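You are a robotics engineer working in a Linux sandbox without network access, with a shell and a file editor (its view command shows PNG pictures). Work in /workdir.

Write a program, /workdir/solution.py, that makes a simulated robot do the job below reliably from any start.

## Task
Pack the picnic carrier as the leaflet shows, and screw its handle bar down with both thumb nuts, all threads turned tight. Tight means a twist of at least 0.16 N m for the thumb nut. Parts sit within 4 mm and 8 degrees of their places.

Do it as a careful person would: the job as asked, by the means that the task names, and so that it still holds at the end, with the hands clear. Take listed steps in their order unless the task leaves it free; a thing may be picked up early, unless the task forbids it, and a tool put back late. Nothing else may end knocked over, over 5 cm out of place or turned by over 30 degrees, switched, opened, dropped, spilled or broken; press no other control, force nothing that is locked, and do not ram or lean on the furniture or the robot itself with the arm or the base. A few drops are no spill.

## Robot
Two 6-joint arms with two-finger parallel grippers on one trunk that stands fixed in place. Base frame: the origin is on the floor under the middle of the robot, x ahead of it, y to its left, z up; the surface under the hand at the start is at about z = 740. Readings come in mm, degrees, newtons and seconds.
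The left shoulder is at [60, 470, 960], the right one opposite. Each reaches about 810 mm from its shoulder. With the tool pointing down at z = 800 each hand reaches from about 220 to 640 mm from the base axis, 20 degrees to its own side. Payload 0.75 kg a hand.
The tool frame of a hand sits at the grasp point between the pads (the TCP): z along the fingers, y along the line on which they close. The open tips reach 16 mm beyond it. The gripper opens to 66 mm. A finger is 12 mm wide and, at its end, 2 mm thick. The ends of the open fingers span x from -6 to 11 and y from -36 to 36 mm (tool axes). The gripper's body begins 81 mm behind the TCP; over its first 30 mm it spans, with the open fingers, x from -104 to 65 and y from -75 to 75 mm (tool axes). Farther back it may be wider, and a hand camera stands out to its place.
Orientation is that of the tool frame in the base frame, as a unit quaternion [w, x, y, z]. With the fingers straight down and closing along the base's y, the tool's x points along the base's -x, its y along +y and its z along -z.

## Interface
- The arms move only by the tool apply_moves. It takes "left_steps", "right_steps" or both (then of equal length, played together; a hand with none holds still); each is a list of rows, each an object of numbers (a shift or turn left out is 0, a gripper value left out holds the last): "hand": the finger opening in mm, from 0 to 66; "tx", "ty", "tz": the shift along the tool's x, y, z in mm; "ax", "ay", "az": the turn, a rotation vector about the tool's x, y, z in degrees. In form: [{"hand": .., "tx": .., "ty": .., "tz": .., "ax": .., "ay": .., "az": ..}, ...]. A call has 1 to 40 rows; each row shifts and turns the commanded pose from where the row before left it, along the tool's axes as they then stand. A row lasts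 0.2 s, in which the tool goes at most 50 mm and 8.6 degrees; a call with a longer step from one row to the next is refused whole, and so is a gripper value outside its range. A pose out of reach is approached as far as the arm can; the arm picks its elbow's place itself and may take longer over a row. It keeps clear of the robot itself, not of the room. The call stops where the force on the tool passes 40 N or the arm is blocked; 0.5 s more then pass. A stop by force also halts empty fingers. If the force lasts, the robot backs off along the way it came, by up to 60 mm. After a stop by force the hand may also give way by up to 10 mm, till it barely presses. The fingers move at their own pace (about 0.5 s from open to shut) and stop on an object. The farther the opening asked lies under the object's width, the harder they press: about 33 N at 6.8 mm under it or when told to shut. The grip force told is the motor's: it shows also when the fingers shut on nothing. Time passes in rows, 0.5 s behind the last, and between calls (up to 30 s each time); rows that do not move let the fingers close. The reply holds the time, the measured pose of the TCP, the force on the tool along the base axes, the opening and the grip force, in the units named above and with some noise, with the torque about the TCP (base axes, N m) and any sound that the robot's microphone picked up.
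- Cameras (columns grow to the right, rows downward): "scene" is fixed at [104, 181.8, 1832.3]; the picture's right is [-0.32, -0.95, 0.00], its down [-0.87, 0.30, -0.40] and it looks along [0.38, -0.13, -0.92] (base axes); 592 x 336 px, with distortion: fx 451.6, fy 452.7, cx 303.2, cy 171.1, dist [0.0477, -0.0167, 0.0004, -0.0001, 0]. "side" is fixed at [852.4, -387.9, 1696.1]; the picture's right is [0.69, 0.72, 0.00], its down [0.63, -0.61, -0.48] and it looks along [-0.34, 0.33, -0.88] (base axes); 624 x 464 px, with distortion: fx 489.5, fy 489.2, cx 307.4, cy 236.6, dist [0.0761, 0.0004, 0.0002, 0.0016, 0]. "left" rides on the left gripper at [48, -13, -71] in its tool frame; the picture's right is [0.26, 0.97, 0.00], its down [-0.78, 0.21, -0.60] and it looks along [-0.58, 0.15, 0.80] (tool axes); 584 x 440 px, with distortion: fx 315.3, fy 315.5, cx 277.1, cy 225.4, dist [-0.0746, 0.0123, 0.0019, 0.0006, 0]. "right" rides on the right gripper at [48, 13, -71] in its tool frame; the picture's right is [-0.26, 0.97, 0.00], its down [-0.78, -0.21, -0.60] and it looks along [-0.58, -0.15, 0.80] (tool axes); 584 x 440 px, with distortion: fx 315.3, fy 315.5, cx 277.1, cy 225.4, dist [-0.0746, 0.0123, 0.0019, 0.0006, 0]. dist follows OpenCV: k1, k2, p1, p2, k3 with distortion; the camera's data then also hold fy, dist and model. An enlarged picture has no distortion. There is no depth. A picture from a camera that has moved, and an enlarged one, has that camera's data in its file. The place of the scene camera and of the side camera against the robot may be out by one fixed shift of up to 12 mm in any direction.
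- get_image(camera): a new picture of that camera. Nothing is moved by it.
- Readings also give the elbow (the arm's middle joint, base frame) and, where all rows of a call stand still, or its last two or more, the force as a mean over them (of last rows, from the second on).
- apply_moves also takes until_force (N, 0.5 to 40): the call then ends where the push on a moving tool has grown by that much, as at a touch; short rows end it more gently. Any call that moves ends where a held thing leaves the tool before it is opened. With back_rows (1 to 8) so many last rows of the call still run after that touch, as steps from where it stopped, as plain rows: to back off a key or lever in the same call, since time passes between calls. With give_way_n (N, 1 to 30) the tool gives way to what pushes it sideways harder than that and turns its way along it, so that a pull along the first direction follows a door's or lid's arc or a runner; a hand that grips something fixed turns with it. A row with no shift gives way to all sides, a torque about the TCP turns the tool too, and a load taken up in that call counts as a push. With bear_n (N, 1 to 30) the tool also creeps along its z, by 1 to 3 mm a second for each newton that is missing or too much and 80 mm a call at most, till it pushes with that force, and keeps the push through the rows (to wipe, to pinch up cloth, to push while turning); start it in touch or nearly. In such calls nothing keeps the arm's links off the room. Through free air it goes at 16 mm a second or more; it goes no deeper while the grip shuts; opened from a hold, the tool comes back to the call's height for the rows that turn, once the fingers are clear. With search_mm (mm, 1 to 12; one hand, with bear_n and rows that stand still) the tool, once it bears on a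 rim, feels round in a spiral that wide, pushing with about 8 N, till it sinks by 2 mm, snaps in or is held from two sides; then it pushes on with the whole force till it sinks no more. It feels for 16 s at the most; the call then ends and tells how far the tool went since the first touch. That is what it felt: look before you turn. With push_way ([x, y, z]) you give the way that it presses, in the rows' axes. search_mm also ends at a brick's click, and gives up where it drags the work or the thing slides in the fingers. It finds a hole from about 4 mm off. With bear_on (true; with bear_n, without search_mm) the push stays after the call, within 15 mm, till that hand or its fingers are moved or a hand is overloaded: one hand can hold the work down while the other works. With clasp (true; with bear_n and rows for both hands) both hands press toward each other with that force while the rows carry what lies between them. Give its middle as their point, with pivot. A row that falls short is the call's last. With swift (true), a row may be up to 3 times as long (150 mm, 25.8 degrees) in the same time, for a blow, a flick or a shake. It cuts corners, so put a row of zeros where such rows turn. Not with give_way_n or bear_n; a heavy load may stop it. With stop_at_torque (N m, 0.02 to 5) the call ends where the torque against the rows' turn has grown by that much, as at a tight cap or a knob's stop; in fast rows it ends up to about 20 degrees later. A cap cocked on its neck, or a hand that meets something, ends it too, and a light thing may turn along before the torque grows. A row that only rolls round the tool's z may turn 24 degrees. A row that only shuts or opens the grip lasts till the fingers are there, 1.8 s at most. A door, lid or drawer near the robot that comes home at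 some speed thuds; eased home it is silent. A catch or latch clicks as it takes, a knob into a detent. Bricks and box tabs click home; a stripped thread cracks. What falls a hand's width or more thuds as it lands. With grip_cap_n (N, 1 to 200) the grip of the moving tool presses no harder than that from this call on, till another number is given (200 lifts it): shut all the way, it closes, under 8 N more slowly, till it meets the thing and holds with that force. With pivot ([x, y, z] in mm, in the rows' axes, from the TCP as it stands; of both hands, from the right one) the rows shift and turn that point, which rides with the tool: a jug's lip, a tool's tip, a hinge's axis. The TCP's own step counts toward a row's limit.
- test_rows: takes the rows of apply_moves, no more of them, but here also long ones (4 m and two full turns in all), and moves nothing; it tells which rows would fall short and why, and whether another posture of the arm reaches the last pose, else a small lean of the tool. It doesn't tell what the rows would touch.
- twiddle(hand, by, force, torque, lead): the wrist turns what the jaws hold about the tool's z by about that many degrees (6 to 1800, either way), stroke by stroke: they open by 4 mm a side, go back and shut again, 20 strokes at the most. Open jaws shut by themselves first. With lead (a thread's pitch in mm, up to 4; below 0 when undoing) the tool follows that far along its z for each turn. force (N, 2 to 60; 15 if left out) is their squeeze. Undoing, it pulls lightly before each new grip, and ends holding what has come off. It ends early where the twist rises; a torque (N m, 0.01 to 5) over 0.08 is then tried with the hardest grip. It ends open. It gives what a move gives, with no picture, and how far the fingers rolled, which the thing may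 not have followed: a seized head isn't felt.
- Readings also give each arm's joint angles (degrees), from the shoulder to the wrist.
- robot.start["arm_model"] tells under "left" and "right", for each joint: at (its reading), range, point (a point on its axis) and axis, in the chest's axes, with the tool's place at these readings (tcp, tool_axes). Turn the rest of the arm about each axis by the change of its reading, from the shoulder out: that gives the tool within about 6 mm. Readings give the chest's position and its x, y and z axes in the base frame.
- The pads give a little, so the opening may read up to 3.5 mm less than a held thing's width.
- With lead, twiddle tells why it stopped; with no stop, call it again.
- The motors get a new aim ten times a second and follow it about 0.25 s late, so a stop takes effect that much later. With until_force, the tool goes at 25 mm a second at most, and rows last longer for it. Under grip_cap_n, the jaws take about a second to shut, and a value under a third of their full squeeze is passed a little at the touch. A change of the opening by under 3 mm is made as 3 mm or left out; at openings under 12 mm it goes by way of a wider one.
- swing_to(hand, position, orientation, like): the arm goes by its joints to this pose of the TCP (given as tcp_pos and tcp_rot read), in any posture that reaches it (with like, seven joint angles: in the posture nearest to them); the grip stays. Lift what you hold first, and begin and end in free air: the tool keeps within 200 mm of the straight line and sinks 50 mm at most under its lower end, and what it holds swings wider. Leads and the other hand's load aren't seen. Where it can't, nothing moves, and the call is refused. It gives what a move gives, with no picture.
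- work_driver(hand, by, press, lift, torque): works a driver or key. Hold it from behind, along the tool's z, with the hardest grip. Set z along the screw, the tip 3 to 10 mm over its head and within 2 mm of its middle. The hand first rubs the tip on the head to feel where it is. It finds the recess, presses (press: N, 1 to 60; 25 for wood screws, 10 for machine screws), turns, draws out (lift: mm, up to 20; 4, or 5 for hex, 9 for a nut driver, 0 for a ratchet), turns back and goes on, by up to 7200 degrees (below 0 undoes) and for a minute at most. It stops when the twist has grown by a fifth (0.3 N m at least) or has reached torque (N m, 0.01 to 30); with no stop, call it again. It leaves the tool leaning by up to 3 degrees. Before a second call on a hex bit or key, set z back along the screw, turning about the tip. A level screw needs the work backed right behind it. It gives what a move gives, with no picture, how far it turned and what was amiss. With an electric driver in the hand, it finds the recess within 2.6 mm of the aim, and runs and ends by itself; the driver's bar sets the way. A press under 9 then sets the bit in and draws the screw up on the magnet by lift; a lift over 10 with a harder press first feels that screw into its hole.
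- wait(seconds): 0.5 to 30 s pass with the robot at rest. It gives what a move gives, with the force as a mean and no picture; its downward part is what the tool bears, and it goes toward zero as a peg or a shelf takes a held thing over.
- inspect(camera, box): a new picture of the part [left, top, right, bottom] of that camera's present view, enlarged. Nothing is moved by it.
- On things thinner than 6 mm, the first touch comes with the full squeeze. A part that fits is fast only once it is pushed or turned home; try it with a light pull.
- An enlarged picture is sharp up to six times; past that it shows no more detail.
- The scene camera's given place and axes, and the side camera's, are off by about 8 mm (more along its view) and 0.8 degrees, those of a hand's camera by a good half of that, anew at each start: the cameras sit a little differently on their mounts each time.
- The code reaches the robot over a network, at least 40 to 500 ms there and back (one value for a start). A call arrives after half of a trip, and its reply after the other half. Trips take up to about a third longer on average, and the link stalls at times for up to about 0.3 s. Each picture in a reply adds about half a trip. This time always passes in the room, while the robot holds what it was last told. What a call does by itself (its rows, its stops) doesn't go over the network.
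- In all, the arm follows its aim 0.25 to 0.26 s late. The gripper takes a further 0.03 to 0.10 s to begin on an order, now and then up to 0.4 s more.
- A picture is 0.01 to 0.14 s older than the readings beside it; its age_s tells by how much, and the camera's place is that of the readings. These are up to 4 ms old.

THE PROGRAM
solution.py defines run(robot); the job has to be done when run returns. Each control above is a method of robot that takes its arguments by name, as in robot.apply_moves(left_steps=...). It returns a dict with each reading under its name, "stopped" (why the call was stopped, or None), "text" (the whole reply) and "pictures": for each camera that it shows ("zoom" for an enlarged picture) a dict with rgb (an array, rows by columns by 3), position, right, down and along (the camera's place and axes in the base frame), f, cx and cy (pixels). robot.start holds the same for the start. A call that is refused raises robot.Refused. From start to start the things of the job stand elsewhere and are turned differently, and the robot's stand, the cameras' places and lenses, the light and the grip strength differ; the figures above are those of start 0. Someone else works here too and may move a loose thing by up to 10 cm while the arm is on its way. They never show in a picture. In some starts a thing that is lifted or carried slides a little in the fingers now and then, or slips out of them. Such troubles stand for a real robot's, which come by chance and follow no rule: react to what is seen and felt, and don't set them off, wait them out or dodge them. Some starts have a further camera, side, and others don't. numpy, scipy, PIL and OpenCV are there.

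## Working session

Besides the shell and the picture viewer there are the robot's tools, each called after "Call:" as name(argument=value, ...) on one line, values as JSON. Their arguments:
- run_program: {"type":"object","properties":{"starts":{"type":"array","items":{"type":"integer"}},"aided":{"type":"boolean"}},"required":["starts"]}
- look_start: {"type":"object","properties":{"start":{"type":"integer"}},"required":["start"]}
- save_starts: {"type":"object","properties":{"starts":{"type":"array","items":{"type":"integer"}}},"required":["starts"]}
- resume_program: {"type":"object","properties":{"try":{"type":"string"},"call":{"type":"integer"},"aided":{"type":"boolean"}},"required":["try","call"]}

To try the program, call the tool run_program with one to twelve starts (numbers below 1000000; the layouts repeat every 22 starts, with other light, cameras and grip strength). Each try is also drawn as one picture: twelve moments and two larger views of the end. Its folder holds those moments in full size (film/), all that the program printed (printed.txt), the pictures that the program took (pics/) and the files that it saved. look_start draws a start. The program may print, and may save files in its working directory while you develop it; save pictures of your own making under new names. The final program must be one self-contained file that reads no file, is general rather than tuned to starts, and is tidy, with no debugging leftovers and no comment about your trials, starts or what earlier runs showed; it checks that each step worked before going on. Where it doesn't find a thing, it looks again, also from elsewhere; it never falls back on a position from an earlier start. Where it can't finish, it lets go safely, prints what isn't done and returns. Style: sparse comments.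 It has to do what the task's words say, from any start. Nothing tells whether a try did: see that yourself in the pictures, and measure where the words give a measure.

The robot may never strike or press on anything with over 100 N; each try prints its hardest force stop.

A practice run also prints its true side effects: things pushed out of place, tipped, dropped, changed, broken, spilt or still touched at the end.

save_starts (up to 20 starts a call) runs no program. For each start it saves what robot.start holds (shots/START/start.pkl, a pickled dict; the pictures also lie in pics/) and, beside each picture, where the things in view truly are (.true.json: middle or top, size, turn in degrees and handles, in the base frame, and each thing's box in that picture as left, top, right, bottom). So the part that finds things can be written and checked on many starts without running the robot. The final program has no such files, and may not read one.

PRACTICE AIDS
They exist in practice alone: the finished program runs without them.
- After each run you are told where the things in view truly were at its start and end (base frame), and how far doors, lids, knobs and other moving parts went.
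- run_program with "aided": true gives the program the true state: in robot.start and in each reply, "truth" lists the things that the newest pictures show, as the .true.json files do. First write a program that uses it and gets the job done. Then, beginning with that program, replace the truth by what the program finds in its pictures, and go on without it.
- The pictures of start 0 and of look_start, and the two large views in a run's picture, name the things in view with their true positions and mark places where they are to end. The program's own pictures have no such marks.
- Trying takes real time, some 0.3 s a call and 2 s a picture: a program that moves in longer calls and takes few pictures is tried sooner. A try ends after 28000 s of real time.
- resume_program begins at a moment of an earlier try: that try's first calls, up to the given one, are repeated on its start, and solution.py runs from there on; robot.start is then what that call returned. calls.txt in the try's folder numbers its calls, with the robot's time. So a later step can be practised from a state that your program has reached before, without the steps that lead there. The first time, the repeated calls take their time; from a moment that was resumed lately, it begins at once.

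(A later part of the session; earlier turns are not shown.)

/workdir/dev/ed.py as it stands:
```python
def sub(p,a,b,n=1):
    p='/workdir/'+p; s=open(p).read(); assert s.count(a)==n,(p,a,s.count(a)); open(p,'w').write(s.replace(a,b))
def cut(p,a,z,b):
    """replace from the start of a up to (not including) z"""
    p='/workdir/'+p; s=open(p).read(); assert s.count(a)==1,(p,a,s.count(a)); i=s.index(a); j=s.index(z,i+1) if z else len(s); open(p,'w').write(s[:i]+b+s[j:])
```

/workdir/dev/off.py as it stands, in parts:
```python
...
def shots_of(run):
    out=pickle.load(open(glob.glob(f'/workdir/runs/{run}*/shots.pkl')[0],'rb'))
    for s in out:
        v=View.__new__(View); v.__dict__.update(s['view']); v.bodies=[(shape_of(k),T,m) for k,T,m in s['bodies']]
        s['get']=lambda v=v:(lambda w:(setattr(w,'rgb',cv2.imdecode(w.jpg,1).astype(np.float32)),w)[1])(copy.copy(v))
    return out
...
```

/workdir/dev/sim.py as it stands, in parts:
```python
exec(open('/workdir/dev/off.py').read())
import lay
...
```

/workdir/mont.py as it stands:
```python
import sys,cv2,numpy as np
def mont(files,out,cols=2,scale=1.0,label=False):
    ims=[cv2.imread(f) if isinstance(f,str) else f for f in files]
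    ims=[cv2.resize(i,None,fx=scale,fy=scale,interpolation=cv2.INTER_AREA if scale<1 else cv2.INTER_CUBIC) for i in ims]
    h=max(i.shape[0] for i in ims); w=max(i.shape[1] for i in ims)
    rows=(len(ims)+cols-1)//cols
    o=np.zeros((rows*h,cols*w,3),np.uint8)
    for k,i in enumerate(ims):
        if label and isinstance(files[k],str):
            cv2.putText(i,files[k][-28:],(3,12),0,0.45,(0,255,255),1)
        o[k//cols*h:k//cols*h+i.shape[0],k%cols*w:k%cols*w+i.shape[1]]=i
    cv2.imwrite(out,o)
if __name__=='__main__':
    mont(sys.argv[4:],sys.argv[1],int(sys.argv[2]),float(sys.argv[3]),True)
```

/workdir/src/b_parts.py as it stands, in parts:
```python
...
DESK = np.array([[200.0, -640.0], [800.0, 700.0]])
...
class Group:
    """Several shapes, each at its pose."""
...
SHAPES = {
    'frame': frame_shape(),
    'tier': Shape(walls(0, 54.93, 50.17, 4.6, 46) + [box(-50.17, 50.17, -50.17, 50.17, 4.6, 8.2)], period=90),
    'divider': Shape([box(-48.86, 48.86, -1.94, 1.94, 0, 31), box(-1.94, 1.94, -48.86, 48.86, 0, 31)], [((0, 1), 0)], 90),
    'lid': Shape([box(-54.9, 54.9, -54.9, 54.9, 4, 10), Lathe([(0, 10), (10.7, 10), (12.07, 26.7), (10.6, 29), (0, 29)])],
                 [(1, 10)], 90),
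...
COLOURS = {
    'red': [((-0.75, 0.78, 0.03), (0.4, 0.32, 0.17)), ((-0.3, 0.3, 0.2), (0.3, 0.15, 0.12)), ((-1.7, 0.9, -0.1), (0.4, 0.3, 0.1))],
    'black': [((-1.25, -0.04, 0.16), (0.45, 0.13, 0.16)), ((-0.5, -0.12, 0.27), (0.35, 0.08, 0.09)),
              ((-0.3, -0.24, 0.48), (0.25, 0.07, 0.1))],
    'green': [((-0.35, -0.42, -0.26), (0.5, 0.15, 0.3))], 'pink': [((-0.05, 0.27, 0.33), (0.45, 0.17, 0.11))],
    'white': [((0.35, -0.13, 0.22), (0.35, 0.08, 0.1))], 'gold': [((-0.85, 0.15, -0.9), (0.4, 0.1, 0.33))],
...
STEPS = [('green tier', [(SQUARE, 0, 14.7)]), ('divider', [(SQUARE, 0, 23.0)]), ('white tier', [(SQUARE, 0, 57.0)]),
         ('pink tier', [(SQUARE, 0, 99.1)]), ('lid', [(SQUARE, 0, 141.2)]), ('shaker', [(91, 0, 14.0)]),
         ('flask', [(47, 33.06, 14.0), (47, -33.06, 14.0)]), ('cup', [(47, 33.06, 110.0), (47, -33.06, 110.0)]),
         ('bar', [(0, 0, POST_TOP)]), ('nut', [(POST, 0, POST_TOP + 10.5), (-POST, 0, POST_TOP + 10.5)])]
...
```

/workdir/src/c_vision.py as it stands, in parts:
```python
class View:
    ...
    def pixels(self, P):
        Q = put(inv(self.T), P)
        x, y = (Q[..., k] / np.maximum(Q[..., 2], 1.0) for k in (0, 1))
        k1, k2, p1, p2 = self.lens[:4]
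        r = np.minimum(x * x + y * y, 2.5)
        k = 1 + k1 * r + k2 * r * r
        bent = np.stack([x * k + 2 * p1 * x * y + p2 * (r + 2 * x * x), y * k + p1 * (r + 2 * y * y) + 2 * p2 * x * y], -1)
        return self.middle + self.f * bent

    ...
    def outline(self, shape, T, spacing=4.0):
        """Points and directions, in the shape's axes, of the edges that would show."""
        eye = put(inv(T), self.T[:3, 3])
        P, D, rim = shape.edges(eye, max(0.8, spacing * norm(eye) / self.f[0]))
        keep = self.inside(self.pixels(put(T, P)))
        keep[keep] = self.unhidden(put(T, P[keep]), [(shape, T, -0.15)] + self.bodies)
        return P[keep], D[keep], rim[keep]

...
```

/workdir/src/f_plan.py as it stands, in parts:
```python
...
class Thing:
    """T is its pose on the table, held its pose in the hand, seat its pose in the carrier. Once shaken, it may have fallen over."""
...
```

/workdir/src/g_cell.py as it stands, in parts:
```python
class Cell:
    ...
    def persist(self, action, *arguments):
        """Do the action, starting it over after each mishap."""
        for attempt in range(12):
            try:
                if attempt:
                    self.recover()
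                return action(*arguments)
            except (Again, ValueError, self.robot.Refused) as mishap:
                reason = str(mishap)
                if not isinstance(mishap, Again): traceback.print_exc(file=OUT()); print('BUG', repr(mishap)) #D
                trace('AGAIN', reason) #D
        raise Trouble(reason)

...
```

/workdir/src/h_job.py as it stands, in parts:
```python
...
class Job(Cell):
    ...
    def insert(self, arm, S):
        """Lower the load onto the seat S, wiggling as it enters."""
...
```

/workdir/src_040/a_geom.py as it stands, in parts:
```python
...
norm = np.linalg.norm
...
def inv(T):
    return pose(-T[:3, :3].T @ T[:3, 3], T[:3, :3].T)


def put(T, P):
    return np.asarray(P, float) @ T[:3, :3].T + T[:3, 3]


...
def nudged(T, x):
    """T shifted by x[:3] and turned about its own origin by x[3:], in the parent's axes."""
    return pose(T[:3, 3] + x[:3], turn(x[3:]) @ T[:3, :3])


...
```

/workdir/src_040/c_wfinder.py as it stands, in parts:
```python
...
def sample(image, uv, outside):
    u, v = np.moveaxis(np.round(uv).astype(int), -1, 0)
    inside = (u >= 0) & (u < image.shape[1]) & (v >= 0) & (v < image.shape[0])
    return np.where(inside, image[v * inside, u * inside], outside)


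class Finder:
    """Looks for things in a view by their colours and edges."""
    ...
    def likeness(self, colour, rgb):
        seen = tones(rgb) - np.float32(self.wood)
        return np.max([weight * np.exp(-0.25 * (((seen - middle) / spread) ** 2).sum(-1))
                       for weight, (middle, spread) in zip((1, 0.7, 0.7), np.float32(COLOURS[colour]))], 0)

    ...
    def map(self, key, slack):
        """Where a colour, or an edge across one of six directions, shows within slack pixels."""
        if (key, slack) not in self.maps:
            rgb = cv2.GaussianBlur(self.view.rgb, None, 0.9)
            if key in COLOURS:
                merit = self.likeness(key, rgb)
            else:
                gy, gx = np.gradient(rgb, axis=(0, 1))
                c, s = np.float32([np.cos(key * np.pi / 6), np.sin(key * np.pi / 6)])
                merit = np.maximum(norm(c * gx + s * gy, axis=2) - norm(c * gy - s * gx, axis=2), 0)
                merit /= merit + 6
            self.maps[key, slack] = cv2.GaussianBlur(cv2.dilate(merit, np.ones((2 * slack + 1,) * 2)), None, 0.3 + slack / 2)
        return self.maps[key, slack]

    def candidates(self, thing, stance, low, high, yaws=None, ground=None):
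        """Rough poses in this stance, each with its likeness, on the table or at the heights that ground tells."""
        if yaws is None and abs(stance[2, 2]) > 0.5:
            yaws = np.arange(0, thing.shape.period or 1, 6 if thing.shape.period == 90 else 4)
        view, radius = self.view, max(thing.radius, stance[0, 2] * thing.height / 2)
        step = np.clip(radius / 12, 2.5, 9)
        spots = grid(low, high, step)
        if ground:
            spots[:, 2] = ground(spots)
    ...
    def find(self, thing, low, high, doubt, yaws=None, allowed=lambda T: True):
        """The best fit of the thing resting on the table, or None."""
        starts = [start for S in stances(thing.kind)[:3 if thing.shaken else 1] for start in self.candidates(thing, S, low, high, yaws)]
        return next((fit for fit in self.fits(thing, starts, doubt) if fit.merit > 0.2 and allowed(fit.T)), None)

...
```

View /tmp/m.png

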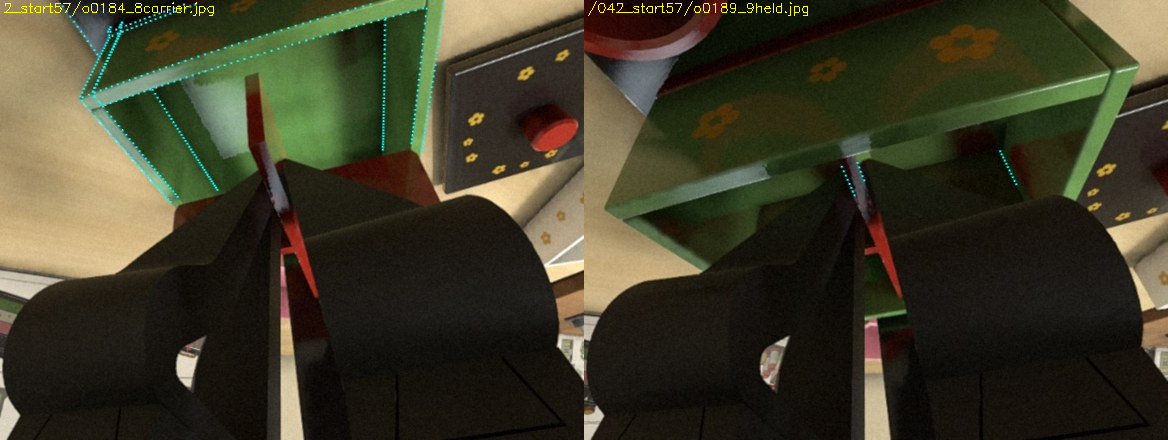

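```bash
cd /workdir && cat src/d_arm.py src/f_plan.py
```

```text
def spin(axis, a):
    """Rotation matrices about a coordinate axis for an array of angles."""
    c, s = np.cos(np.radians(a)), np.sin(np.radians(a))
    R = np.zeros(np.shape(a) + (3, 3))
    i, j = (axis + 1) % 3, (axis + 2) % 3
    R[..., axis, axis], R[..., i, i], R[..., j, j], R[..., j, i], R[..., i, j] = 1, c, c, s, -s
    return R


class Chain:
    """Kinematics of one arm: bearing, shoulder, elbow, forearm roll, wrist pitch, tool roll."""
    LOW = np.array([-170, -88, 22, -100, 4, -160.0])
    HIGH = np.array([170, 78, 160, 100, 123, 160.0])

    def __init__(self, model, chest):
        p = np.array(model['point'], float)
        self.shoulder = p[1] + np.round(chest)
        self.upper, self.fore, self.hand = norm(p[3] - p[1]), norm(p[5] - p[3]), norm(model['tcp'] - p[5])

    def reaches(self, q):
        return ((q >= self.LOW) & (q <= self.HIGH)).all(-1)

    def links(self, q):
        """The poses of the forearm, at the elbow, and of the tool."""
        base = spin(2, q[..., 0])
        F, T = np.zeros((2,) + q.shape[:-1] + (4, 4)) + np.eye(4)
        F[..., :3, :3] = base @ spin(1, q[..., 1] + q[..., 2])
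        F[..., :3, 3] = self.shoulder + self.upper * (base @ spin(1, q[..., 1]))[..., 2]
        T[..., :3, :3] = F[..., :3, :3] @ spin(2, q[..., 3]) @ spin(1, q[..., 4]) @ spin(2, q[..., 5])
        T[..., :3, 3] = F[..., :3, 3] + self.fore * F[..., :3, 2] + self.hand * T[..., :3, 2]
        return F, T

    def fk(self, q):
        return self.links(q)[1]

    def ik(self, T):
        d = T[..., :3, 3] - self.hand * T[..., :3, 2] - self.shoulder
        a, b, c = self.upper, self.fore, norm(d, axis=-1)
        bearing = np.degrees(np.arctan2(d[..., 1], d[..., 0]))
        bend = np.arccos(np.clip((c * c - a * a - b * b) / (2 * a * b), -1, 0.96))
        lean = np.degrees(np.arccos(d[..., 2] / c) - np.arctan2(b * np.sin(bend), a + b * np.cos(bend)))
        bend = np.degrees(bend)
        R = np.swapaxes(spin(2, bearing) @ spin(1, lean + bend), -1, -2) @ T[..., :3, :3]
        wrist = np.degrees([np.arctan2(R[..., 1, 2], R[..., 0, 2]), np.arccos(np.clip(R[..., 2, 2], -1, 1)),
                            np.arctan2(R[..., 2, 1], -R[..., 2, 0])])
        return np.stack([bearing, lean, bend, *wrist], -1)

    def sag(self, q):
        F, T = self.links(q)
        e, w, t = (np.hypot(*(p - self.shoulder)[:2]) for p in (F[:3, 3], put(F, Z * self.fore), T[:3, 3]))
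        e *= np.sign(q[1])
        return np.array([0, 1.42e-3 * 0.85 * (e + w + 0.47 * t), 1.67e-3 * (0.85 * w + 0.4 * t - 1.25 * e), 0, 0, 0])


class Trouble(Exception):
    """The job can't go on."""


    """The step in hand has to be planned anew."""


def between(A, B, s):
    return nudged(A, s * offset(B, A))


class Arm(Chain):
    """One arm. Poses are true ones: the joints' zero errors, sag and slack are made up for here."""
    SLACK = np.array([0.28, 0.68, 0.35, 0.05, 0.05, 0.35])

    def __init__(self, robot, side):
        start = robot.start
        super().__init__(start['arm_model'][side], start['chest position'])
        self.robot, self.side, self.both = robot, side, [self]
        self.base, self.zero, self.bias, self.lean = np.eye(4), np.zeros(6), np.zeros(6), np.zeros(6)
        self.note(start)
        self.told_eye = inv(self.read) @ View(start['pictures'][side]).told
        self.eye, self.levers = self.told_eye, np.zeros((0, 7))
        self.aim, self.load, self.parked = None, None, False

    def note(self, reply):
        w, x, y, z = reply[self.side + '_tcp_rot']
        self.read = pose(reply[self.side + '_tcp_pos'], Rotation.from_quat([x, y, z, w]).as_matrix())
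        self.gap, self.twist = reply[self.side + '_finger_gap'], -self.read[:3, 2] @ reply[self.side + '_wrist_torque']
        self.angles = reply[self.side + '_joint angles']

    def call(self, control, **arguments):
        reply = control(**arguments)
        for arm in self.both:
            arm.note(reply)
        if self.load:
            self.load.T = self.T @ self.load.held
        if reply['stopped']: trace('STOP', self.side, reply['stopped'][:110]) #D
        return reply

    def tool(self, q):
        return self.base @ self.fk(q + self.zero)

    def joints(self, T):
        return self.ik(inv(self.base) @ T) - self.zero

    @property
    def q(self):
        return self.ik(self.read)

    @property
    def T(self):
        return self.tool(self.q)

    def look(self, box=None):
        """The camera's told place is the newest reading, once its lever and its fixed shift against the TCP's are taken off."""
        view = photograph(self.robot, self.side, box)
        place, R = view.told[:3, 3], view.told[:3, :3] @ self.told_eye[:3, :3].T
        self.levers = np.vstack([self.levers, np.c_[R, np.eye(3), place - self.read[:3, 3]]])
        apart = self.levers[-3:, :6] @ np.linalg.lstsq(self.levers[:, :6], self.levers[:, 6], rcond=None)[0]
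        self.read = pose(place - apart, R)
        view.joints, view.gap = self.q, self.gap
        return self.hang(view)

    def hang(self, view):
        """Give a view of this hand's camera its pose, by the present calibration."""
        view.tool = self.tool(view.joints)
        view.T, view.bodies = view.tool @ self.eye, [(finger_shape(view.gap), view.tool, 1.0)]
        return view

    def command(self, q):
        return self.fk(q - self.sag(q) + self.bias + self.lean * self.SLACK)

    def sync(self):
        """Set the robot's own aim, which no reading tells, to where the arm stands. Only in free air."""
        self.lean = np.zeros(6)
        for _ in range(5):
            self.aim = self.command(np.clip(self.q, self.LOW, self.HIGH))
            x, y, z, w = Rotation.from_matrix(self.aim[:3, :3]).as_quat().tolist()
            try:
                return self.call(self.robot.swing_to, hand=self.side, position=self.aim[:3, 3].tolist(),
                                 orientation=[w, x, y, z], like=list(self.angles))
            except self.robot.Refused:
                row = dict(zip(('tx', 'ty', 'tz'), (20 * self.read[2, :3]).tolist()))
                self.call(self.robot.apply_moves, **{self.side + '_steps': [row]})
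        raise Trouble(f'the {self.side} arm is stuck')

    def send(self, rows, gap=None, **options):
        """Run the rows. False if a torque limit stopped them; any other stop, or a lost load, is a mishap."""
        if gap is not None:
            rows[0]['hand'] = float(gap)
        self.parked = False
        for k in range(0, len(rows), 40):
            reply, load = self.call(self.robot.apply_moves, **{self.side + '_steps': rows[k:k + 40]}, **options), self.load
            if reply['stopped']:
                self.lean = np.zeros(6)
                self.aim = self.command(self.q)
            if load and self.gap < 0.45 * load.grip.width:
                self.load = None
                load.lose()
                raise Again(f'the {load.name} slipped from the hand')
            if reply['stopped'] and 'stop_at_torque' in options:
                return False
            if reply['stopped'] or 'out of reach' in reply['text']:
                if not reply['stopped']: trace('REACH', reply['text'][reply['text'].index('out of reach'):][:150], self.q) #D
                raise Again(f'the {self.side} arm did not get where it was sent')
        return True

    def play(self, aims, gap=None, **options):
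        rows = []
        for aim in aims:
            step = offset(aim, self.aim)
            parts, start = int(max(norm(step[:3]) / 48, norm(step[3:]) / 8.3)) + 1, self.aim
            for k in range(1, parts + 1):
                D, self.aim = inv(self.aim) @ between(start, aim, k / parts), between(start, aim, k / parts)
                rows.append(dict(zip(('tx', 'ty', 'tz', 'ax', 'ay', 'az'), np.r_[D[:3, 3], turn_of(D[:3, :3])].tolist())))
        return self.send(rows, gap, **options)

    def roll(self, angle, step=23.0, **options):
        count = int(np.ceil(abs(angle) / step)) or 1
        self.aim, self.lean[5] = self.aim @ pose(R=turn(Z * angle)), np.sign(angle)
        return self.send([{'az': float(angle) / count} for _ in range(count)], **options)

    def follow(self, path, gap=None, learn=True, **options):
        """Run through joint positions, one a row."""
        aims, last = [], self.q
        path = np.clip(path, self.LOW - 3, self.HIGH + 3)
        for q in path:
            moving = np.abs(q - last) > 0.04
            self.lean, last = np.where(moving, np.sign(q - last), self.lean), np.where(moving, q, last)
            aims.append(self.command(q))
        self.play(aims, gap, **options)
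        if learn:
            self.bias = np.clip(self.bias + 0.5 * np.clip(path[-1] - self.q, -0.7, 0.7), -0.8, 0.8)

    def line(self, T, speed=100.0, start=None):
        """Joint positions along a straight line, with gentle ends."""
        start = self.T if start is None else start
        step = offset(T, start)
        n = int(np.ceil(7.5 * max(norm(step[:3]), 3 * norm(step[3:]), 0.01) / speed))
        s = np.arange(1, n + 1) / n
        return self.joints(np.array([nudged(start, step * k * k * (3 - 2 * k)) for k in s]))

    def move(self, T, speed=100.0, **options):
        self.follow(self.line(T, speed), **options)

    def settle(self, T, within=0.6, point=(0, 0, 0), tries=7):
        """Correct until a point of the tool is where the pose T would have it, asking less with each try."""
        for k in range(tries):
            miss, ease = put(T, point) - put(self.T, point), 1 + 0.2 * k
            if norm(miss * [1, 1, 0.5]) < within * ease and norm(offset(T, self.T)[3:]) < 0.6 * ease:
                break
            self.follow([self.joints(T)])

    def fingers(self, gap, **options):
        self.play([self.aim] * 2, gap, **options)


HAND = [box(-31, 25, -75, 75, -104, -65), box(25, 67, -25, 25, -92, -66), box(-105, -25, -27, 27, -140, -84),
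        box(-30, 30, -30, 30, -230, -104)]
FOREARM = box(-35, 35, -35, 35, 0, 330)
TRUNK = np.mgrid[130:191:20, -640:641:8, 842:843].reshape(3, -1).T


def bodies_of(arm):
    F, T = (arm.base @ link for link in arm.links(arm.q + arm.zero))
    return [(finger_shape(arm.gap), T, 1.0), (Shape(HAND), T, 2.0), (Shape([FOREARM]), F, 5.0)]


def shadow(P):
    """Points round the outline that P has from above."""
    rim = P[ConvexHull(P[:, :2]).vertices] * [1, 1, 0]
    return np.vstack([np.linspace(a, b, int(norm(b - a) / 20) + 1, False) for a, b in zip(rim, np.roll(rim, 1, 0))])


class Thing:
    """T is its pose on the table, held its pose in the hand, seat its pose in the carrier. Once shaken, it may have fallen over."""

    def __init__(self, name, T=None):
        self.name, self.kind, self.T = name, name.split()[-1], T
        self.shape = SHAPES[self.kind]
        self.held = self.grip = self.seat = self.crown_of = None
        self.hull, self.not_at = Block(self.shape.corners), []
        self.lost, self.shaken, self.tight = T is None, False, False
        self.marks = {colour: np.array(P, float) for colour, P in MARKS[name].items()}
        self.radius, self.height = norm(self.shape.corners[:, :2], axis=1).max(), self.shape.corners[:, 2].max()
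        self.footprint = shadow(self.shape.corners)

    def lose(self):
        self.lost = self.shaken = True

    @property
    def state(self):
        return 'fallen ' + self.kind if tilt_of(self.T) > 45 else self.kind

    def holds(self, p, margin=8.0):
        return (self.hull.planes @ np.r_[put(inv(self.T), p), 1]).max() < margin

    @property
    def crown(self):
        """Points all over what shows from above."""
        if self.crown_of is None or np.abs(self.crown_of - self.T).max() > 0.01:
            corners, back = put(self.T, self.shape.corners), inv(self.T)
            low, high = corners.min(0), corners.max(0)
            step = 6 if (high - low).max() < 300 else 15
            sky = np.mgrid[low[0]:high[0]:step, low[1]:high[1]:step, high[2] + 1:high[2] + 2].reshape(3, -1).T
            drop = self.shape.hit(put(back, sky), np.tile(-back[:3, 2], (len(sky), 1)), 0)
            edges = put(self.T, self.shape.edges(put(back, self.T[:3, 3] + 1e4 * Z), step / 2)[0])
            points = np.vstack([edges, sky[drop < 1e4] - drop[drop < 1e4, None] * Z])
            points = points[np.argsort(-points[:, 2])]
            self.crown_points = points[np.unique(np.round(points[:, :2] / 3), axis=0, return_index=True)[1]]
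            self.crown_of = self.T.copy()
        return self.crown_points


def rise_over(blocks, T, points, margin):
    """How far the blocks at T have to rise to pass over the points."""
    rise, back = 0.0, inv(T)
    for block in blocks:
        corners = put(T, block.corners)
        low, high = corners.min(0) - margin, corners.max(0) + margin
        near = points[(points > low).all(1) & (points[:, 0] < high[0]) & (points[:, 1] < high[1])]
        if len(near):
            enter, leave = block.span(put(back, near), -back[None, :3, 2], margin)
            rise = max(rise, leave[enter < leave].max(initial=0))
    return rise


def rise_of_hand(T, gap, points, margin):
    return max(rise_over(finger_shape(round(gap)).solids, T, points, margin), rise_over(HAND, T, points, margin + 3))


def over_table(blocks, T):
    return min((block.corners @ T[2, :3]).min() for block in blocks) + T[2, 3] - TABLE


def rise_of(arm, q, gap, points, margin, load=None):
    F, T = (arm.base @ link for link in arm.links(q + arm.zero))
    rise = max(rise_of_hand(T, gap, points, margin), rise_over([FOREARM], F, points, margin + 10))
    if load is None:
        return rise
    return max(rise, rise_over([load.hull], T @ load.held, points, margin), margin - over_table([load.hull], T @ load.held))


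def tightness(T, gap, points):
    """The cost of the hand coming straight down to T among the points."""
    if over_table(HAND, T) < 8 or over_table(finger_shape(round(gap)).solids, T) < 1.5:
        return np.inf
    for margin, cost in ((1.5, np.inf), (3, 7), (4.5, 3), (7, 1.2), (10, 0.4)):
        if rise_of_hand(T, gap, points, margin):
            return cost
    return 0.0


def strain(arm, T):
    """How awkward the postures for the tool poses T are."""
    q = arm.joints(T)
    over = np.stack([(45 - q[..., 2]) / 12, np.abs(q[..., 3]) / 45, (np.abs(q[..., 5]) - 110) / 35, (q[..., 4] - 110) / 10,
                     (30 - q[..., 4]) / 10, (q[..., 2] - 140) / 10])
    return np.where(arm.reaches(q), np.square(np.maximum(over, 0)).sum(0), np.inf)


class Grip:
    """A way to hold a thing: G is the tool's pose in the thing's axes; the fingers close along the bearing."""

    def __init__(self, point, bearing, tilt, width, room=20, cost=0.0, pad=(3, 0, 10), cant=0.0, ease=1):
        R = spin(2, bearing - 90.0) @ spin(0, cant) @ spin(1, 180.0 + tilt)
        self.G, self.pad, self.tilt, self.width = pose(point - R @ pad, R), np.array(pad, float), np.hypot(tilt, cant), width
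        self.opening, self.cost = min(width + room, 66), cost + (self.tilt / 20 / ease) ** 2


# To turn a part upright: its width, and where along its axis it is held from its top's side and from its foot's.
RIGHTING = {'fallen flask': (44, 55, 45), 'fallen shaker': (28, 45, 30), 'fallen cup': (40.5, 13, 10), 'fallen nut': (27, 10, 7.3)}


@functools.lru_cache(None)
def grips_on(kind):
    """Rows of grips that differ only by the thing's symmetry."""
    tilts = (0, 10, -10, 20, -20, 30, -30, 42, -42, 54, -54)

    def around(step, point, width, tilts=tilts, start=0, span=360, **options):
        return [[Grip(spin(2, float(a)) @ point, a + start, tilt, width, **options) for a in range(0, span, step)] for tilt in tilts]

    if kind in RIGHTING:
        width, *heights = RIGHTING[kind]
        rows = [row for tilt in (42, 48, 54, 70, 90, 110, 132, 138)
                for row in around(15, (0, 0, heights[tilt > 90]), width, (tilt, -tilt), room=12, pad=(3, 0, 12), ease=3)]
    elif kind == 'frame':
        rows = [[Grip((5.5, 0, 18 + abs(tilt) / 16), a, tilt, 5.3)] for a in (0, 180) for tilt in tilts]
        rows += [[Grip((x, 0, 152), a, tilt, 10.8, cost=6)] for x in (POST, -POST) for a in (0, 180) for tilt in tilts]
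    elif kind == 'tier':
        rows = around(90, (52.55, 0, 30), 4.8) + around(90, (52.55, 0, 30), 4.8, start=180)
    elif kind == 'divider':
        rows = around(90, (0, 22, 22), 3.9, room=16) + around(90, (0, 22, 22), 3.9, start=180, room=16)
    elif kind == 'lid':
        rows = [row for start in (0, 30, 60) for row in around(90, (0, 0, 20), 23, start=start)]
    elif kind == 'bar':
        rows = around(180, (0, 0, 41), 10.8, start=90)
        rows += [row for cant in (15, -15, 30, -30) for row in around(180, (0, 0, 42.5), 10.8, tilts[:5], 90, cost=3, cant=cant)]
    elif kind == 'shaker':
        rows = around(15, (0, 0, 64), 28) + around(15, (0, 0, 76.5), 8.6, (-14,), room=12, cost=1, pad=(3, 0, 13))
    elif kind == 'nut':
        rows = around(15, (0, 0, 9.5), 27, (0,), pad=(0.5, 0, 10)) + around(15, (0, 0, 10.5), 27, tilts[1:])
    else:
        rows = around(15, (0, 0, 103), 25) if kind == 'flask' else around(15, (0, 0, 14), 41)
    return np.array(rows)


def of_grips(kind, name):
    return np.array([[getattr(grip, name) for grip in row] for row in grips_on(kind)])


def strains(arms, kind, poses):
    """The costs of all grips on a thing at the poses, by pose, arm, row and grip. A lying thing is best taken by its sides."""
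    G = of_grips(kind, 'G')
    costs = np.full((len(poses), len(arms), *G.shape[:2]), np.inf)
    for k in range(0, len(poses), 200):
        some = poses[k:k + 200, None, None]
        T = some @ G
        cant = np.abs(T[..., 2, 1]) * (np.abs(some[..., 2, 2]) < 0.5)
        fine = (T[..., 2, 2] < -0.55) & (cant < 0.55)
        for a, arm in enumerate(arms):
            costs[k:k + 200, a][fine] = strain(arm, T[fine]) + 40 * cant[fine] ** 2
    return costs


def fitting_costs(arms, kind):
    """Things are fitted best with the hand upright, a nut only so, and a tier with the camera outside its wall."""
    tilt, aside = of_grips(kind, 'tilt'), np.linalg.inv(of_grips(kind, 'G'))[..., 1, 3]
    blind = np.array([(kind == 'tier') & (aside * arm.eye[1, 3] > 0) for arm in arms])
    return np.where(tilt > (0 if kind == 'nut' else 30), np.inf, (tilt / 14) ** 2) + 15 * blind


class Reach:
    """The costs of the grips on a thing at some poses. Obstacles are looked at only when a grip is about to be chosen."""

    def __init__(self, arms, kind, poses, points, fitting=False):
        self.arms, self.kind, self.points, self.fitting = arms, kind, points, fitting
        self.poses = np.reshape(poses, (-1, 4, 4))
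        self.costs = strains(arms, kind, self.poses) + (fitting_costs(arms, kind) if fitting else 0)
        self.cost, self.grips = self.costs.min(3), {}

    def add(self, costs):
        """Add a cost for each pose."""
        self.costs += costs[:, None, None, None]
        self.cost = self.costs.min(3)

    def resolve(self, n, a, row):
        """Find the best grip of a row. True if that was done before."""
        if (n, a, row) in self.grips:
            return True
        arm, costs, best = self.arms[a], self.costs[n, a, row], (np.inf, None)
        for k in np.argsort(costs):
            grip = grips_on(self.kind)[row, k]
            if costs[k] >= best[0]:
                break
            T = self.poses[n] @ grip.G
            cost = costs[k] + tightness(T, grip.width + RELEASE if self.fitting else grip.opening, self.points)
            if cost < best[0] and not rise_over([FOREARM], arm.base @ arm.links(arm.joints(T))[0], self.points, 15):
                best = cost, grip
        self.cost[n, a, row], self.grips[n, a, row] = best
        return False

    def taking_costs(self):
        """By arm and row, at the first pose."""
        for a, row in np.ndindex(self.cost.shape[1:]):
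            self.resolve(0, a, row)
        return self.cost[0] + of_grips(self.kind, 'cost')[:, 0]


Transfer = collections.namedtuple('Transfer', 'cost stops arm take leave T')


def relay(source, target, betweens=(), stop_cost=0.0, least=0):
    """The first of the cheapest transfers from source to target. The thing may stop at the poses between, the last stop's first."""
    taking = of_grips(source.kind, 'cost')[:, 0]
    while True:
        onward, from_stop = [target.cost.min(0, initial=np.inf)], []
        for between in betweens:
            from_stop.append(between.cost + taking + onward[-1] + stop_cost[:, None, None])
            onward.append((between.cost + from_stop[-1].min((1, 2), keepdims=True)).min(0, initial=np.inf))
        totals = source.cost[0] + taking + np.array(onward)
        totals[:least] = np.inf
        stops, a, row = np.unravel_index(totals.argmin(), totals.shape)
        if totals.min() == np.inf:
            return Transfer(np.inf, *[None] * 5)
        chain = [(source, 0, a, row)]
        for between, costs in list(zip(betweens, from_stop))[:stops][::-1]:
            n = (between.cost[:, a, row] + costs.min((1, 2))).argmin()
            chain.append((between, n, a, row))
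            a, row = np.unravel_index(costs[n].argmin(), costs[n].shape)
            chain.append((between, n, a, row))
        chain.append((target, target.cost[:, a, row].argmin(), a, row))
        if all([reach.resolve(*at) for reach, *at in chain]):
            (_, *start), (reach, *end) = chain[:2]
            return Transfer(totals.min(), stops, source.arms[start[1]], source.grips[tuple(start)], reach.grips[tuple(end)],
                            reach.poses[end[0]])


def free_spots(thing, desk, points, keep_off, stance=np.eye(4)):
    """Poses on the desk where the thing could rest, and the cost of putting it down there."""
    spots = np.array([level(p, yaw) for p in grid(np.maximum(desk[0] + 15, (275, -560)), np.minimum(desk[1], (640, 560)), 30)
                      for yaw in range(0, (thing.shape.period or 1) if stance[2, 2] > 0.5 else 360, 30)])
    rims = spots[:, None, :2, 3] + shadow(put(stance, thing.hull.corners))[:, :2] @ np.swapaxes(spots[:, :2, :2], 1, 2)
    room, away = (cKDTree(P[:, :2]).query(rims)[0].min(1) for P in (points, keep_off))
    good = (room > 18) & (away > elbow_room(thing) + 12) & ((rims > desk[0]) & (rims < desk[1])).all((1, 2))
    return spots[good] @ stance, REGRIP + 3 * np.maximum(1 - room[good] / 60, 0)


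def elbow_room(thing):
    """How far from the carrier a loose thing has to stand."""
    return 50 if thing.height > 60 else 15


def slide_path(A, B, count):
    yaw = wrap(yaw_of(B) - yaw_of(A))
    return np.array([level(A[:3, 3] + s * (B - A)[:3, 3], yaw_of(A) + s * yaw) for s in np.linspace(0, 1, count)])


def in_the_way(paths, thing):
    """Whether the frame, moved along the paths, would touch the thing or end too near it."""
    P = (put(thing.T, thing.footprint)[:, :2] - paths[..., None, :2, 3]) @ paths[..., :2, :2]
    gaps = norm(np.maximum(np.abs(P) - [127, 68], 0), axis=-1).min(-1)
    return (gaps.min(-1) < np.clip(gaps[..., 0] - 1, 1, 12)) | (gaps[..., -1] < elbow_room(thing))


@functools.lru_cache(None)
def carrier_before(name):
    """Points over the carrier, in the frame's axes, as it is when this part's turn comes."""
    done = itertools.takewhile(lambda step: step[0] != name, STEPS)
    return np.vstack([Thing('frame', pose()).crown] + [Thing(part, pose(seat)).crown for part, seats in done for seat in seats])


def taking_costs(arms, part, things):
    points = np.vstack([TRUNK] + [thing.crown for thing in things if thing is not part])
    return Reach(arms, part.state, part.T, points).taking_costs()


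def choose_station(arms, desk, frame, things):
    """Where the frame stands best for the whole job, counting the work of getting it there."""
    places = [level(p, yaw) for p in grid((max(desk[0, 0] + 55, 340), -120), (500, 170), 20) for yaw in range(0, 360, 15)]
    places = np.array([frame.T] + [T for T in places if put(T, frame.footprint)[:, 0].min() > desk[0, 0] - 15])
    paths = np.array([slide_path(frame.T, T, 13) for T in places])
    moves = offset(places, frame.T)
    total = norm(moves[:, :2], axis=1) / 80 + np.abs(moves[:, 5]) / 50 + 4 * (np.arange(len(places)) > 0)
    takes = {thing: taking_costs(arms, thing, [frame] + things) for thing in things if thing.name in dict(STEPS)}
    for name, seats in STEPS:
        parts, costs = [thing for thing in things if thing.name == name], {}
        kind, carrier = parts[0].kind, carrier_before(name) + Z * TABLE
        regrips = REGRIP * (1 + (1 - np.eye(2)) * (1.6 if kind == 'nut' else 0.6))
        for seat in seats:
            T, extra = pose(seat + Z * FITS[kind].early), fitting_costs(arms, kind)
            for row, k in np.argwhere(extra[0] < np.inf):
                grip = grips_on(kind)[row, k]
                extra[:, row, k] += tightness(shifted(T, Z * TABLE) @ grip.G, grip.width + RELEASE, carrier)
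            leave = (strains(arms, kind, places @ T) + extra).min(3)
            for part in parts:
                take = takes[part] if takes[part].min() < np.inf else taking_costs(arms, part, []) + REGRIP
                twice = (take.min(1).clip(0, 40)[:, None] + regrips + leave.min(2)[:, None]).min((1, 2))
                costs[part, seat] = np.where(in_the_way(paths, part), twice + 1, np.minimum((take + leave).min((1, 2)), twice))
        total += np.min([sum(costs[pair] for pair in zip(order, seats)) for order in itertools.permutations(parts)], 0)
    choose_station.total = total #D
    if total.min() == np.inf:
        raise Trouble('there is no place where the hands could reach all of the carrier')
    hemmed = [part for part in takes if takes[part].min() == np.inf > taking_costs(arms, part, []).min()]
    best = places[np.argsort(total)[:min(200, (total < np.inf).sum())]]
    return next((T for T in best if all(taking_costs(arms, part, [Thing('frame', T)]).min() < np.inf for part in hemmed)), best[0])


def within_reach(arm, T):
    """Joint positions for the tool poses. Where the hand would fall short, it leans outwards about the foot of its load."""
    q, axis = arm.joints(T), unit(np.cross(T[:, :3, 3] - arm.shoulder, Z))
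    foot = pose(arm.load.held[:3, 3]) if arm.load else np.eye(4)
    for lean in np.arange(1, 50, 1.0):
        short = (q[:, 2] < arm.LOW[2]) | (q[:, 4] > arm.HIGH[4])
        if not short.any():
            break
        leaning = T[short] @ foot
        leaning[:, :3, :3] = turn(lean * axis[short]) @ leaning[:, :3, :3]
        q[short] = arm.joints(leaning @ inv(foot))
    return q


def route(arm, goal, points, gap, margin=18.0):
    """Joint positions that lead up, over all the points and down to the joint position goal."""
    start, ends = arm.q, [arm.T, arm.tool(goal)]
    count = int(np.abs(goal - start).max() / 4 + norm((ends[1] - ends[0])[:2, 3]) / 20) + 2
    across = arm.tool(np.linspace(start, goal, count))
    across[:, 2, 3] = np.linspace(ends[0][2, 3], ends[1][2, 3], count)
    slope = 25 * np.abs(np.subtract.outer(np.arange(count), np.arange(count))).clip(1) - 25
    for _ in range(4):
        rises = np.array([rise_of(arm, q, gap, points, margin, arm.load) for q in within_reach(arm, across)])
        if rises.max() < 2:
            break
        across[:, 2, 3] = (across[:, 2, 3] + rises - slope).max(1)
    legs = [np.linspace(a, b, int(abs(a[2, 3] - b[2, 3]) / 10) + 2) for a, b in ((ends[0], across[0]), (across[-1], ends[1]))]
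    return within_reach(arm, np.concatenate([legs[0], across, legs[1]]))


def timed(arm, path, speed):
    """The path cut into rows, with gentle ends."""
    T = arm.tool(path)
    length = np.maximum(norm(np.diff(T[:, :3, 3], axis=0), axis=1), (np.abs(np.diff(path, axis=0)) * [6, 6, 6, 6, 6, 4]).max(1))
    along = np.r_[0, np.cumsum(length + 1e-6)]
    pace = np.ones(max(int(np.ceil(along[-1] / (0.2 * speed))), 1))
    pace = np.convolve(pace, [1, 2, 1])
    stops = np.cumsum(pace) / pace.sum() * along[-1]
    return np.array([np.interp(stops, along, joint) for joint in path.T]).T
```

```bash
cd /workdir && cat > dev/q2.py <<'E'
exec(open('/workdir/dev/off.py').read())
S=shots_of('042_start57')
s=[s for s in S if s['n']==189][0]; v=s['get']()
F=[t for t in s['things'] if t[0]=='frame'][0][1]
G=Group([(SHAPES['frame'],np.eye(4))]+[(SHAPES[t[0].split()[-1]],t[2]) for t in s['things'] if t[2] is not None])
v.bodies=v.bodies[:1]
for yaw in (-4,-2,0,2,4):
    T=nudged(F,np.r_[0,0,0,Z*yaw]); P,D,_=v.outline(G,T,6); z=put(inv(v.T)@T,P)[:,2]; print(yaw,len(P),z.min(),np.sort(z)[:4])
E
timeout 100 python3 dev/q2.py
cat > dev/q3.py <<'E'
exec(open('/workdir/dev/off.py').read())
import resource,time
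rss=lambda:resource.getrusage(0).ru_maxrss//1024
S=shots_of('042_start61'); print('loaded',rss())
s=[s for s in S if s['n']==46 and s['show']=='search'][0]; v=s['get'](); del S; print(v.rgb.shape,rss())
f=Finder(v)
for name,seats in STEPS:
    t0=time.time(); fit=f.find(Thing(name),*DESK,np.array([15,15,6,.5,.5,6])); print(name,fit and round(float(fit.merit),3),fit and fit.T[:3,3],len(f.maps),rss(),round(time.time()-t0,1))
E
timeout 300 python3 dev/q3.py
```

```text
-4 414 -81.52963126514591 [-81.53  52.44  52.71  52.94]
-2 426 50.91695290334232 [50.92 51.25 51.38 51.58]
0 398 49.40874721027195 [49.41 49.81 49.84 50.12]
2 392 47.91906009275374 [47.92 48.32 48.39 48.59]
4 390 46.4497065050717 [46.45 46.81 46.99 47.08]
loaded 101
(926, 1626, 3) 125
green tier 0.666 [574.26 517.88 740.92] 7 249 1.4
divider 0.685 [311.97 104.28 740.08] 14 296 1.5
white tier 0.807 [391.51 503.43 740.37] 15 296 1.4
pink tier 0.47 [564.15 285.15 741.66] 16 296 0.8
lid 0.345 [379.48 248.13 739.93] 18 313 1.1
shaker 0.446 [ 594.88 -189.78  739.98] 19 372 0.4
flask 0.572 [ 521.14 -212.79  739.77] 21 391 0.7
cup 0.48 [ 326.84 -274.73  739.88] 21 406 0.3
bar 0.55 [ 606.7  -458.99  740.35] 29 406 1.7
nut 0.713 [ 384.35 -164.22  739.98] 30 406 0.3
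```

```bash
cd /workdir && python3 - <<'E'
import sys; sys.path.insert(0,'dev')
from ed import *
p='src/c_vision.py'
sub(p,'''        x, y = (Q[..., k] / np.maximum(Q[..., 2], 1.0) for k in (0, 1))
''','''        x, y = (np.where(Q[..., 2] > 10, Q[..., k] / np.maximum(Q[..., 2], 10), 9) for k in (0, 1))
''')
p='src/c_wfinder.py'
sub(p,'''image[v * inside, u * inside], outside)''','''image[v * inside, u * inside] / 255, outside)''')
cut(p,'''        if (key, slack) not in self.maps:''','''    def candidates(''','''        if (key, slack) not in self.maps:
            rgb = cv2.GaussianBlur(self.view.rgb, None, 0.9)
            if key in COLOURS:
                merit = np.vstack([self.likeness(key, strip) for strip in np.array_split(rgb, 16)])
            else:
                c, s = np.cos(key * np.pi / 6), np.sin(key * np.pi / 6)
                across, along = (norm(cv2.filter2D(rgb, -1, np.array([[0, -y, 0], [-x, 0, x], [0, y, 0]]) / 2), axis=2)
                                 for x, y in ((c, s), (-s, c)))
                merit = np.maximum(across - along, 0)
                merit /= merit + 6
            merit = cv2.GaussianBlur(cv2.dilate(merit, np.ones((2 * slack + 1,) * 2)), None, 0.3 + slack / 2)
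            self.maps[key, slack] = np.uint8(merit * 255 + 0.5)
        return self.maps[key, slack]

''')
p='src/g_cell.py'
sub(p,'except (Again, ValueError, self.robot.Refused) as mishap:','except (Again, ValueError, cv2.error, self.robot.Refused) as mishap:')
E
timeout 100 python3 dev/q2.py; timeout 300 python3 dev/q3.py
```

```text
-4 413 52.441839655649154 [52.44 52.71 52.94 52.97]
-2 426 50.91695290334232 [50.92 51.25 51.38 51.58]
0 398 49.40874721027195 [49.41 49.81 49.84 50.12]
2 392 47.91906009275374 [47.92 48.32 48.39 48.59]
4 390 46.4497065050717 [46.45 46.81 46.99 47.08]
loaded 101
(926, 1626, 3) 125
green tier 0.666 [574.26 517.88 740.92] 7 189 1.1
divider 0.685 [311.97 104.28 740.08] 14 205 1.7
white tier 0.807 [391.51 503.43 740.37] 15 205 1.5
pink tier 0.47 [564.15 285.15 741.66] 16 205 0.7
lid 0.345 [379.48 248.13 739.93] 18 205 1.0
shaker 0.446 [ 594.88 -189.78  739.98] 19 271 0.4
flask 0.572 [ 521.14 -212.79  739.77] 21 287 0.6
cup 0.48 [ 326.84 -274.73  739.88] 21 294 0.3
bar 0.55 [ 606.7  -458.99  740.35] 29 294 1.7
nut 0.713 [ 384.35 -164.22  739.98] 30 294 0.3
```

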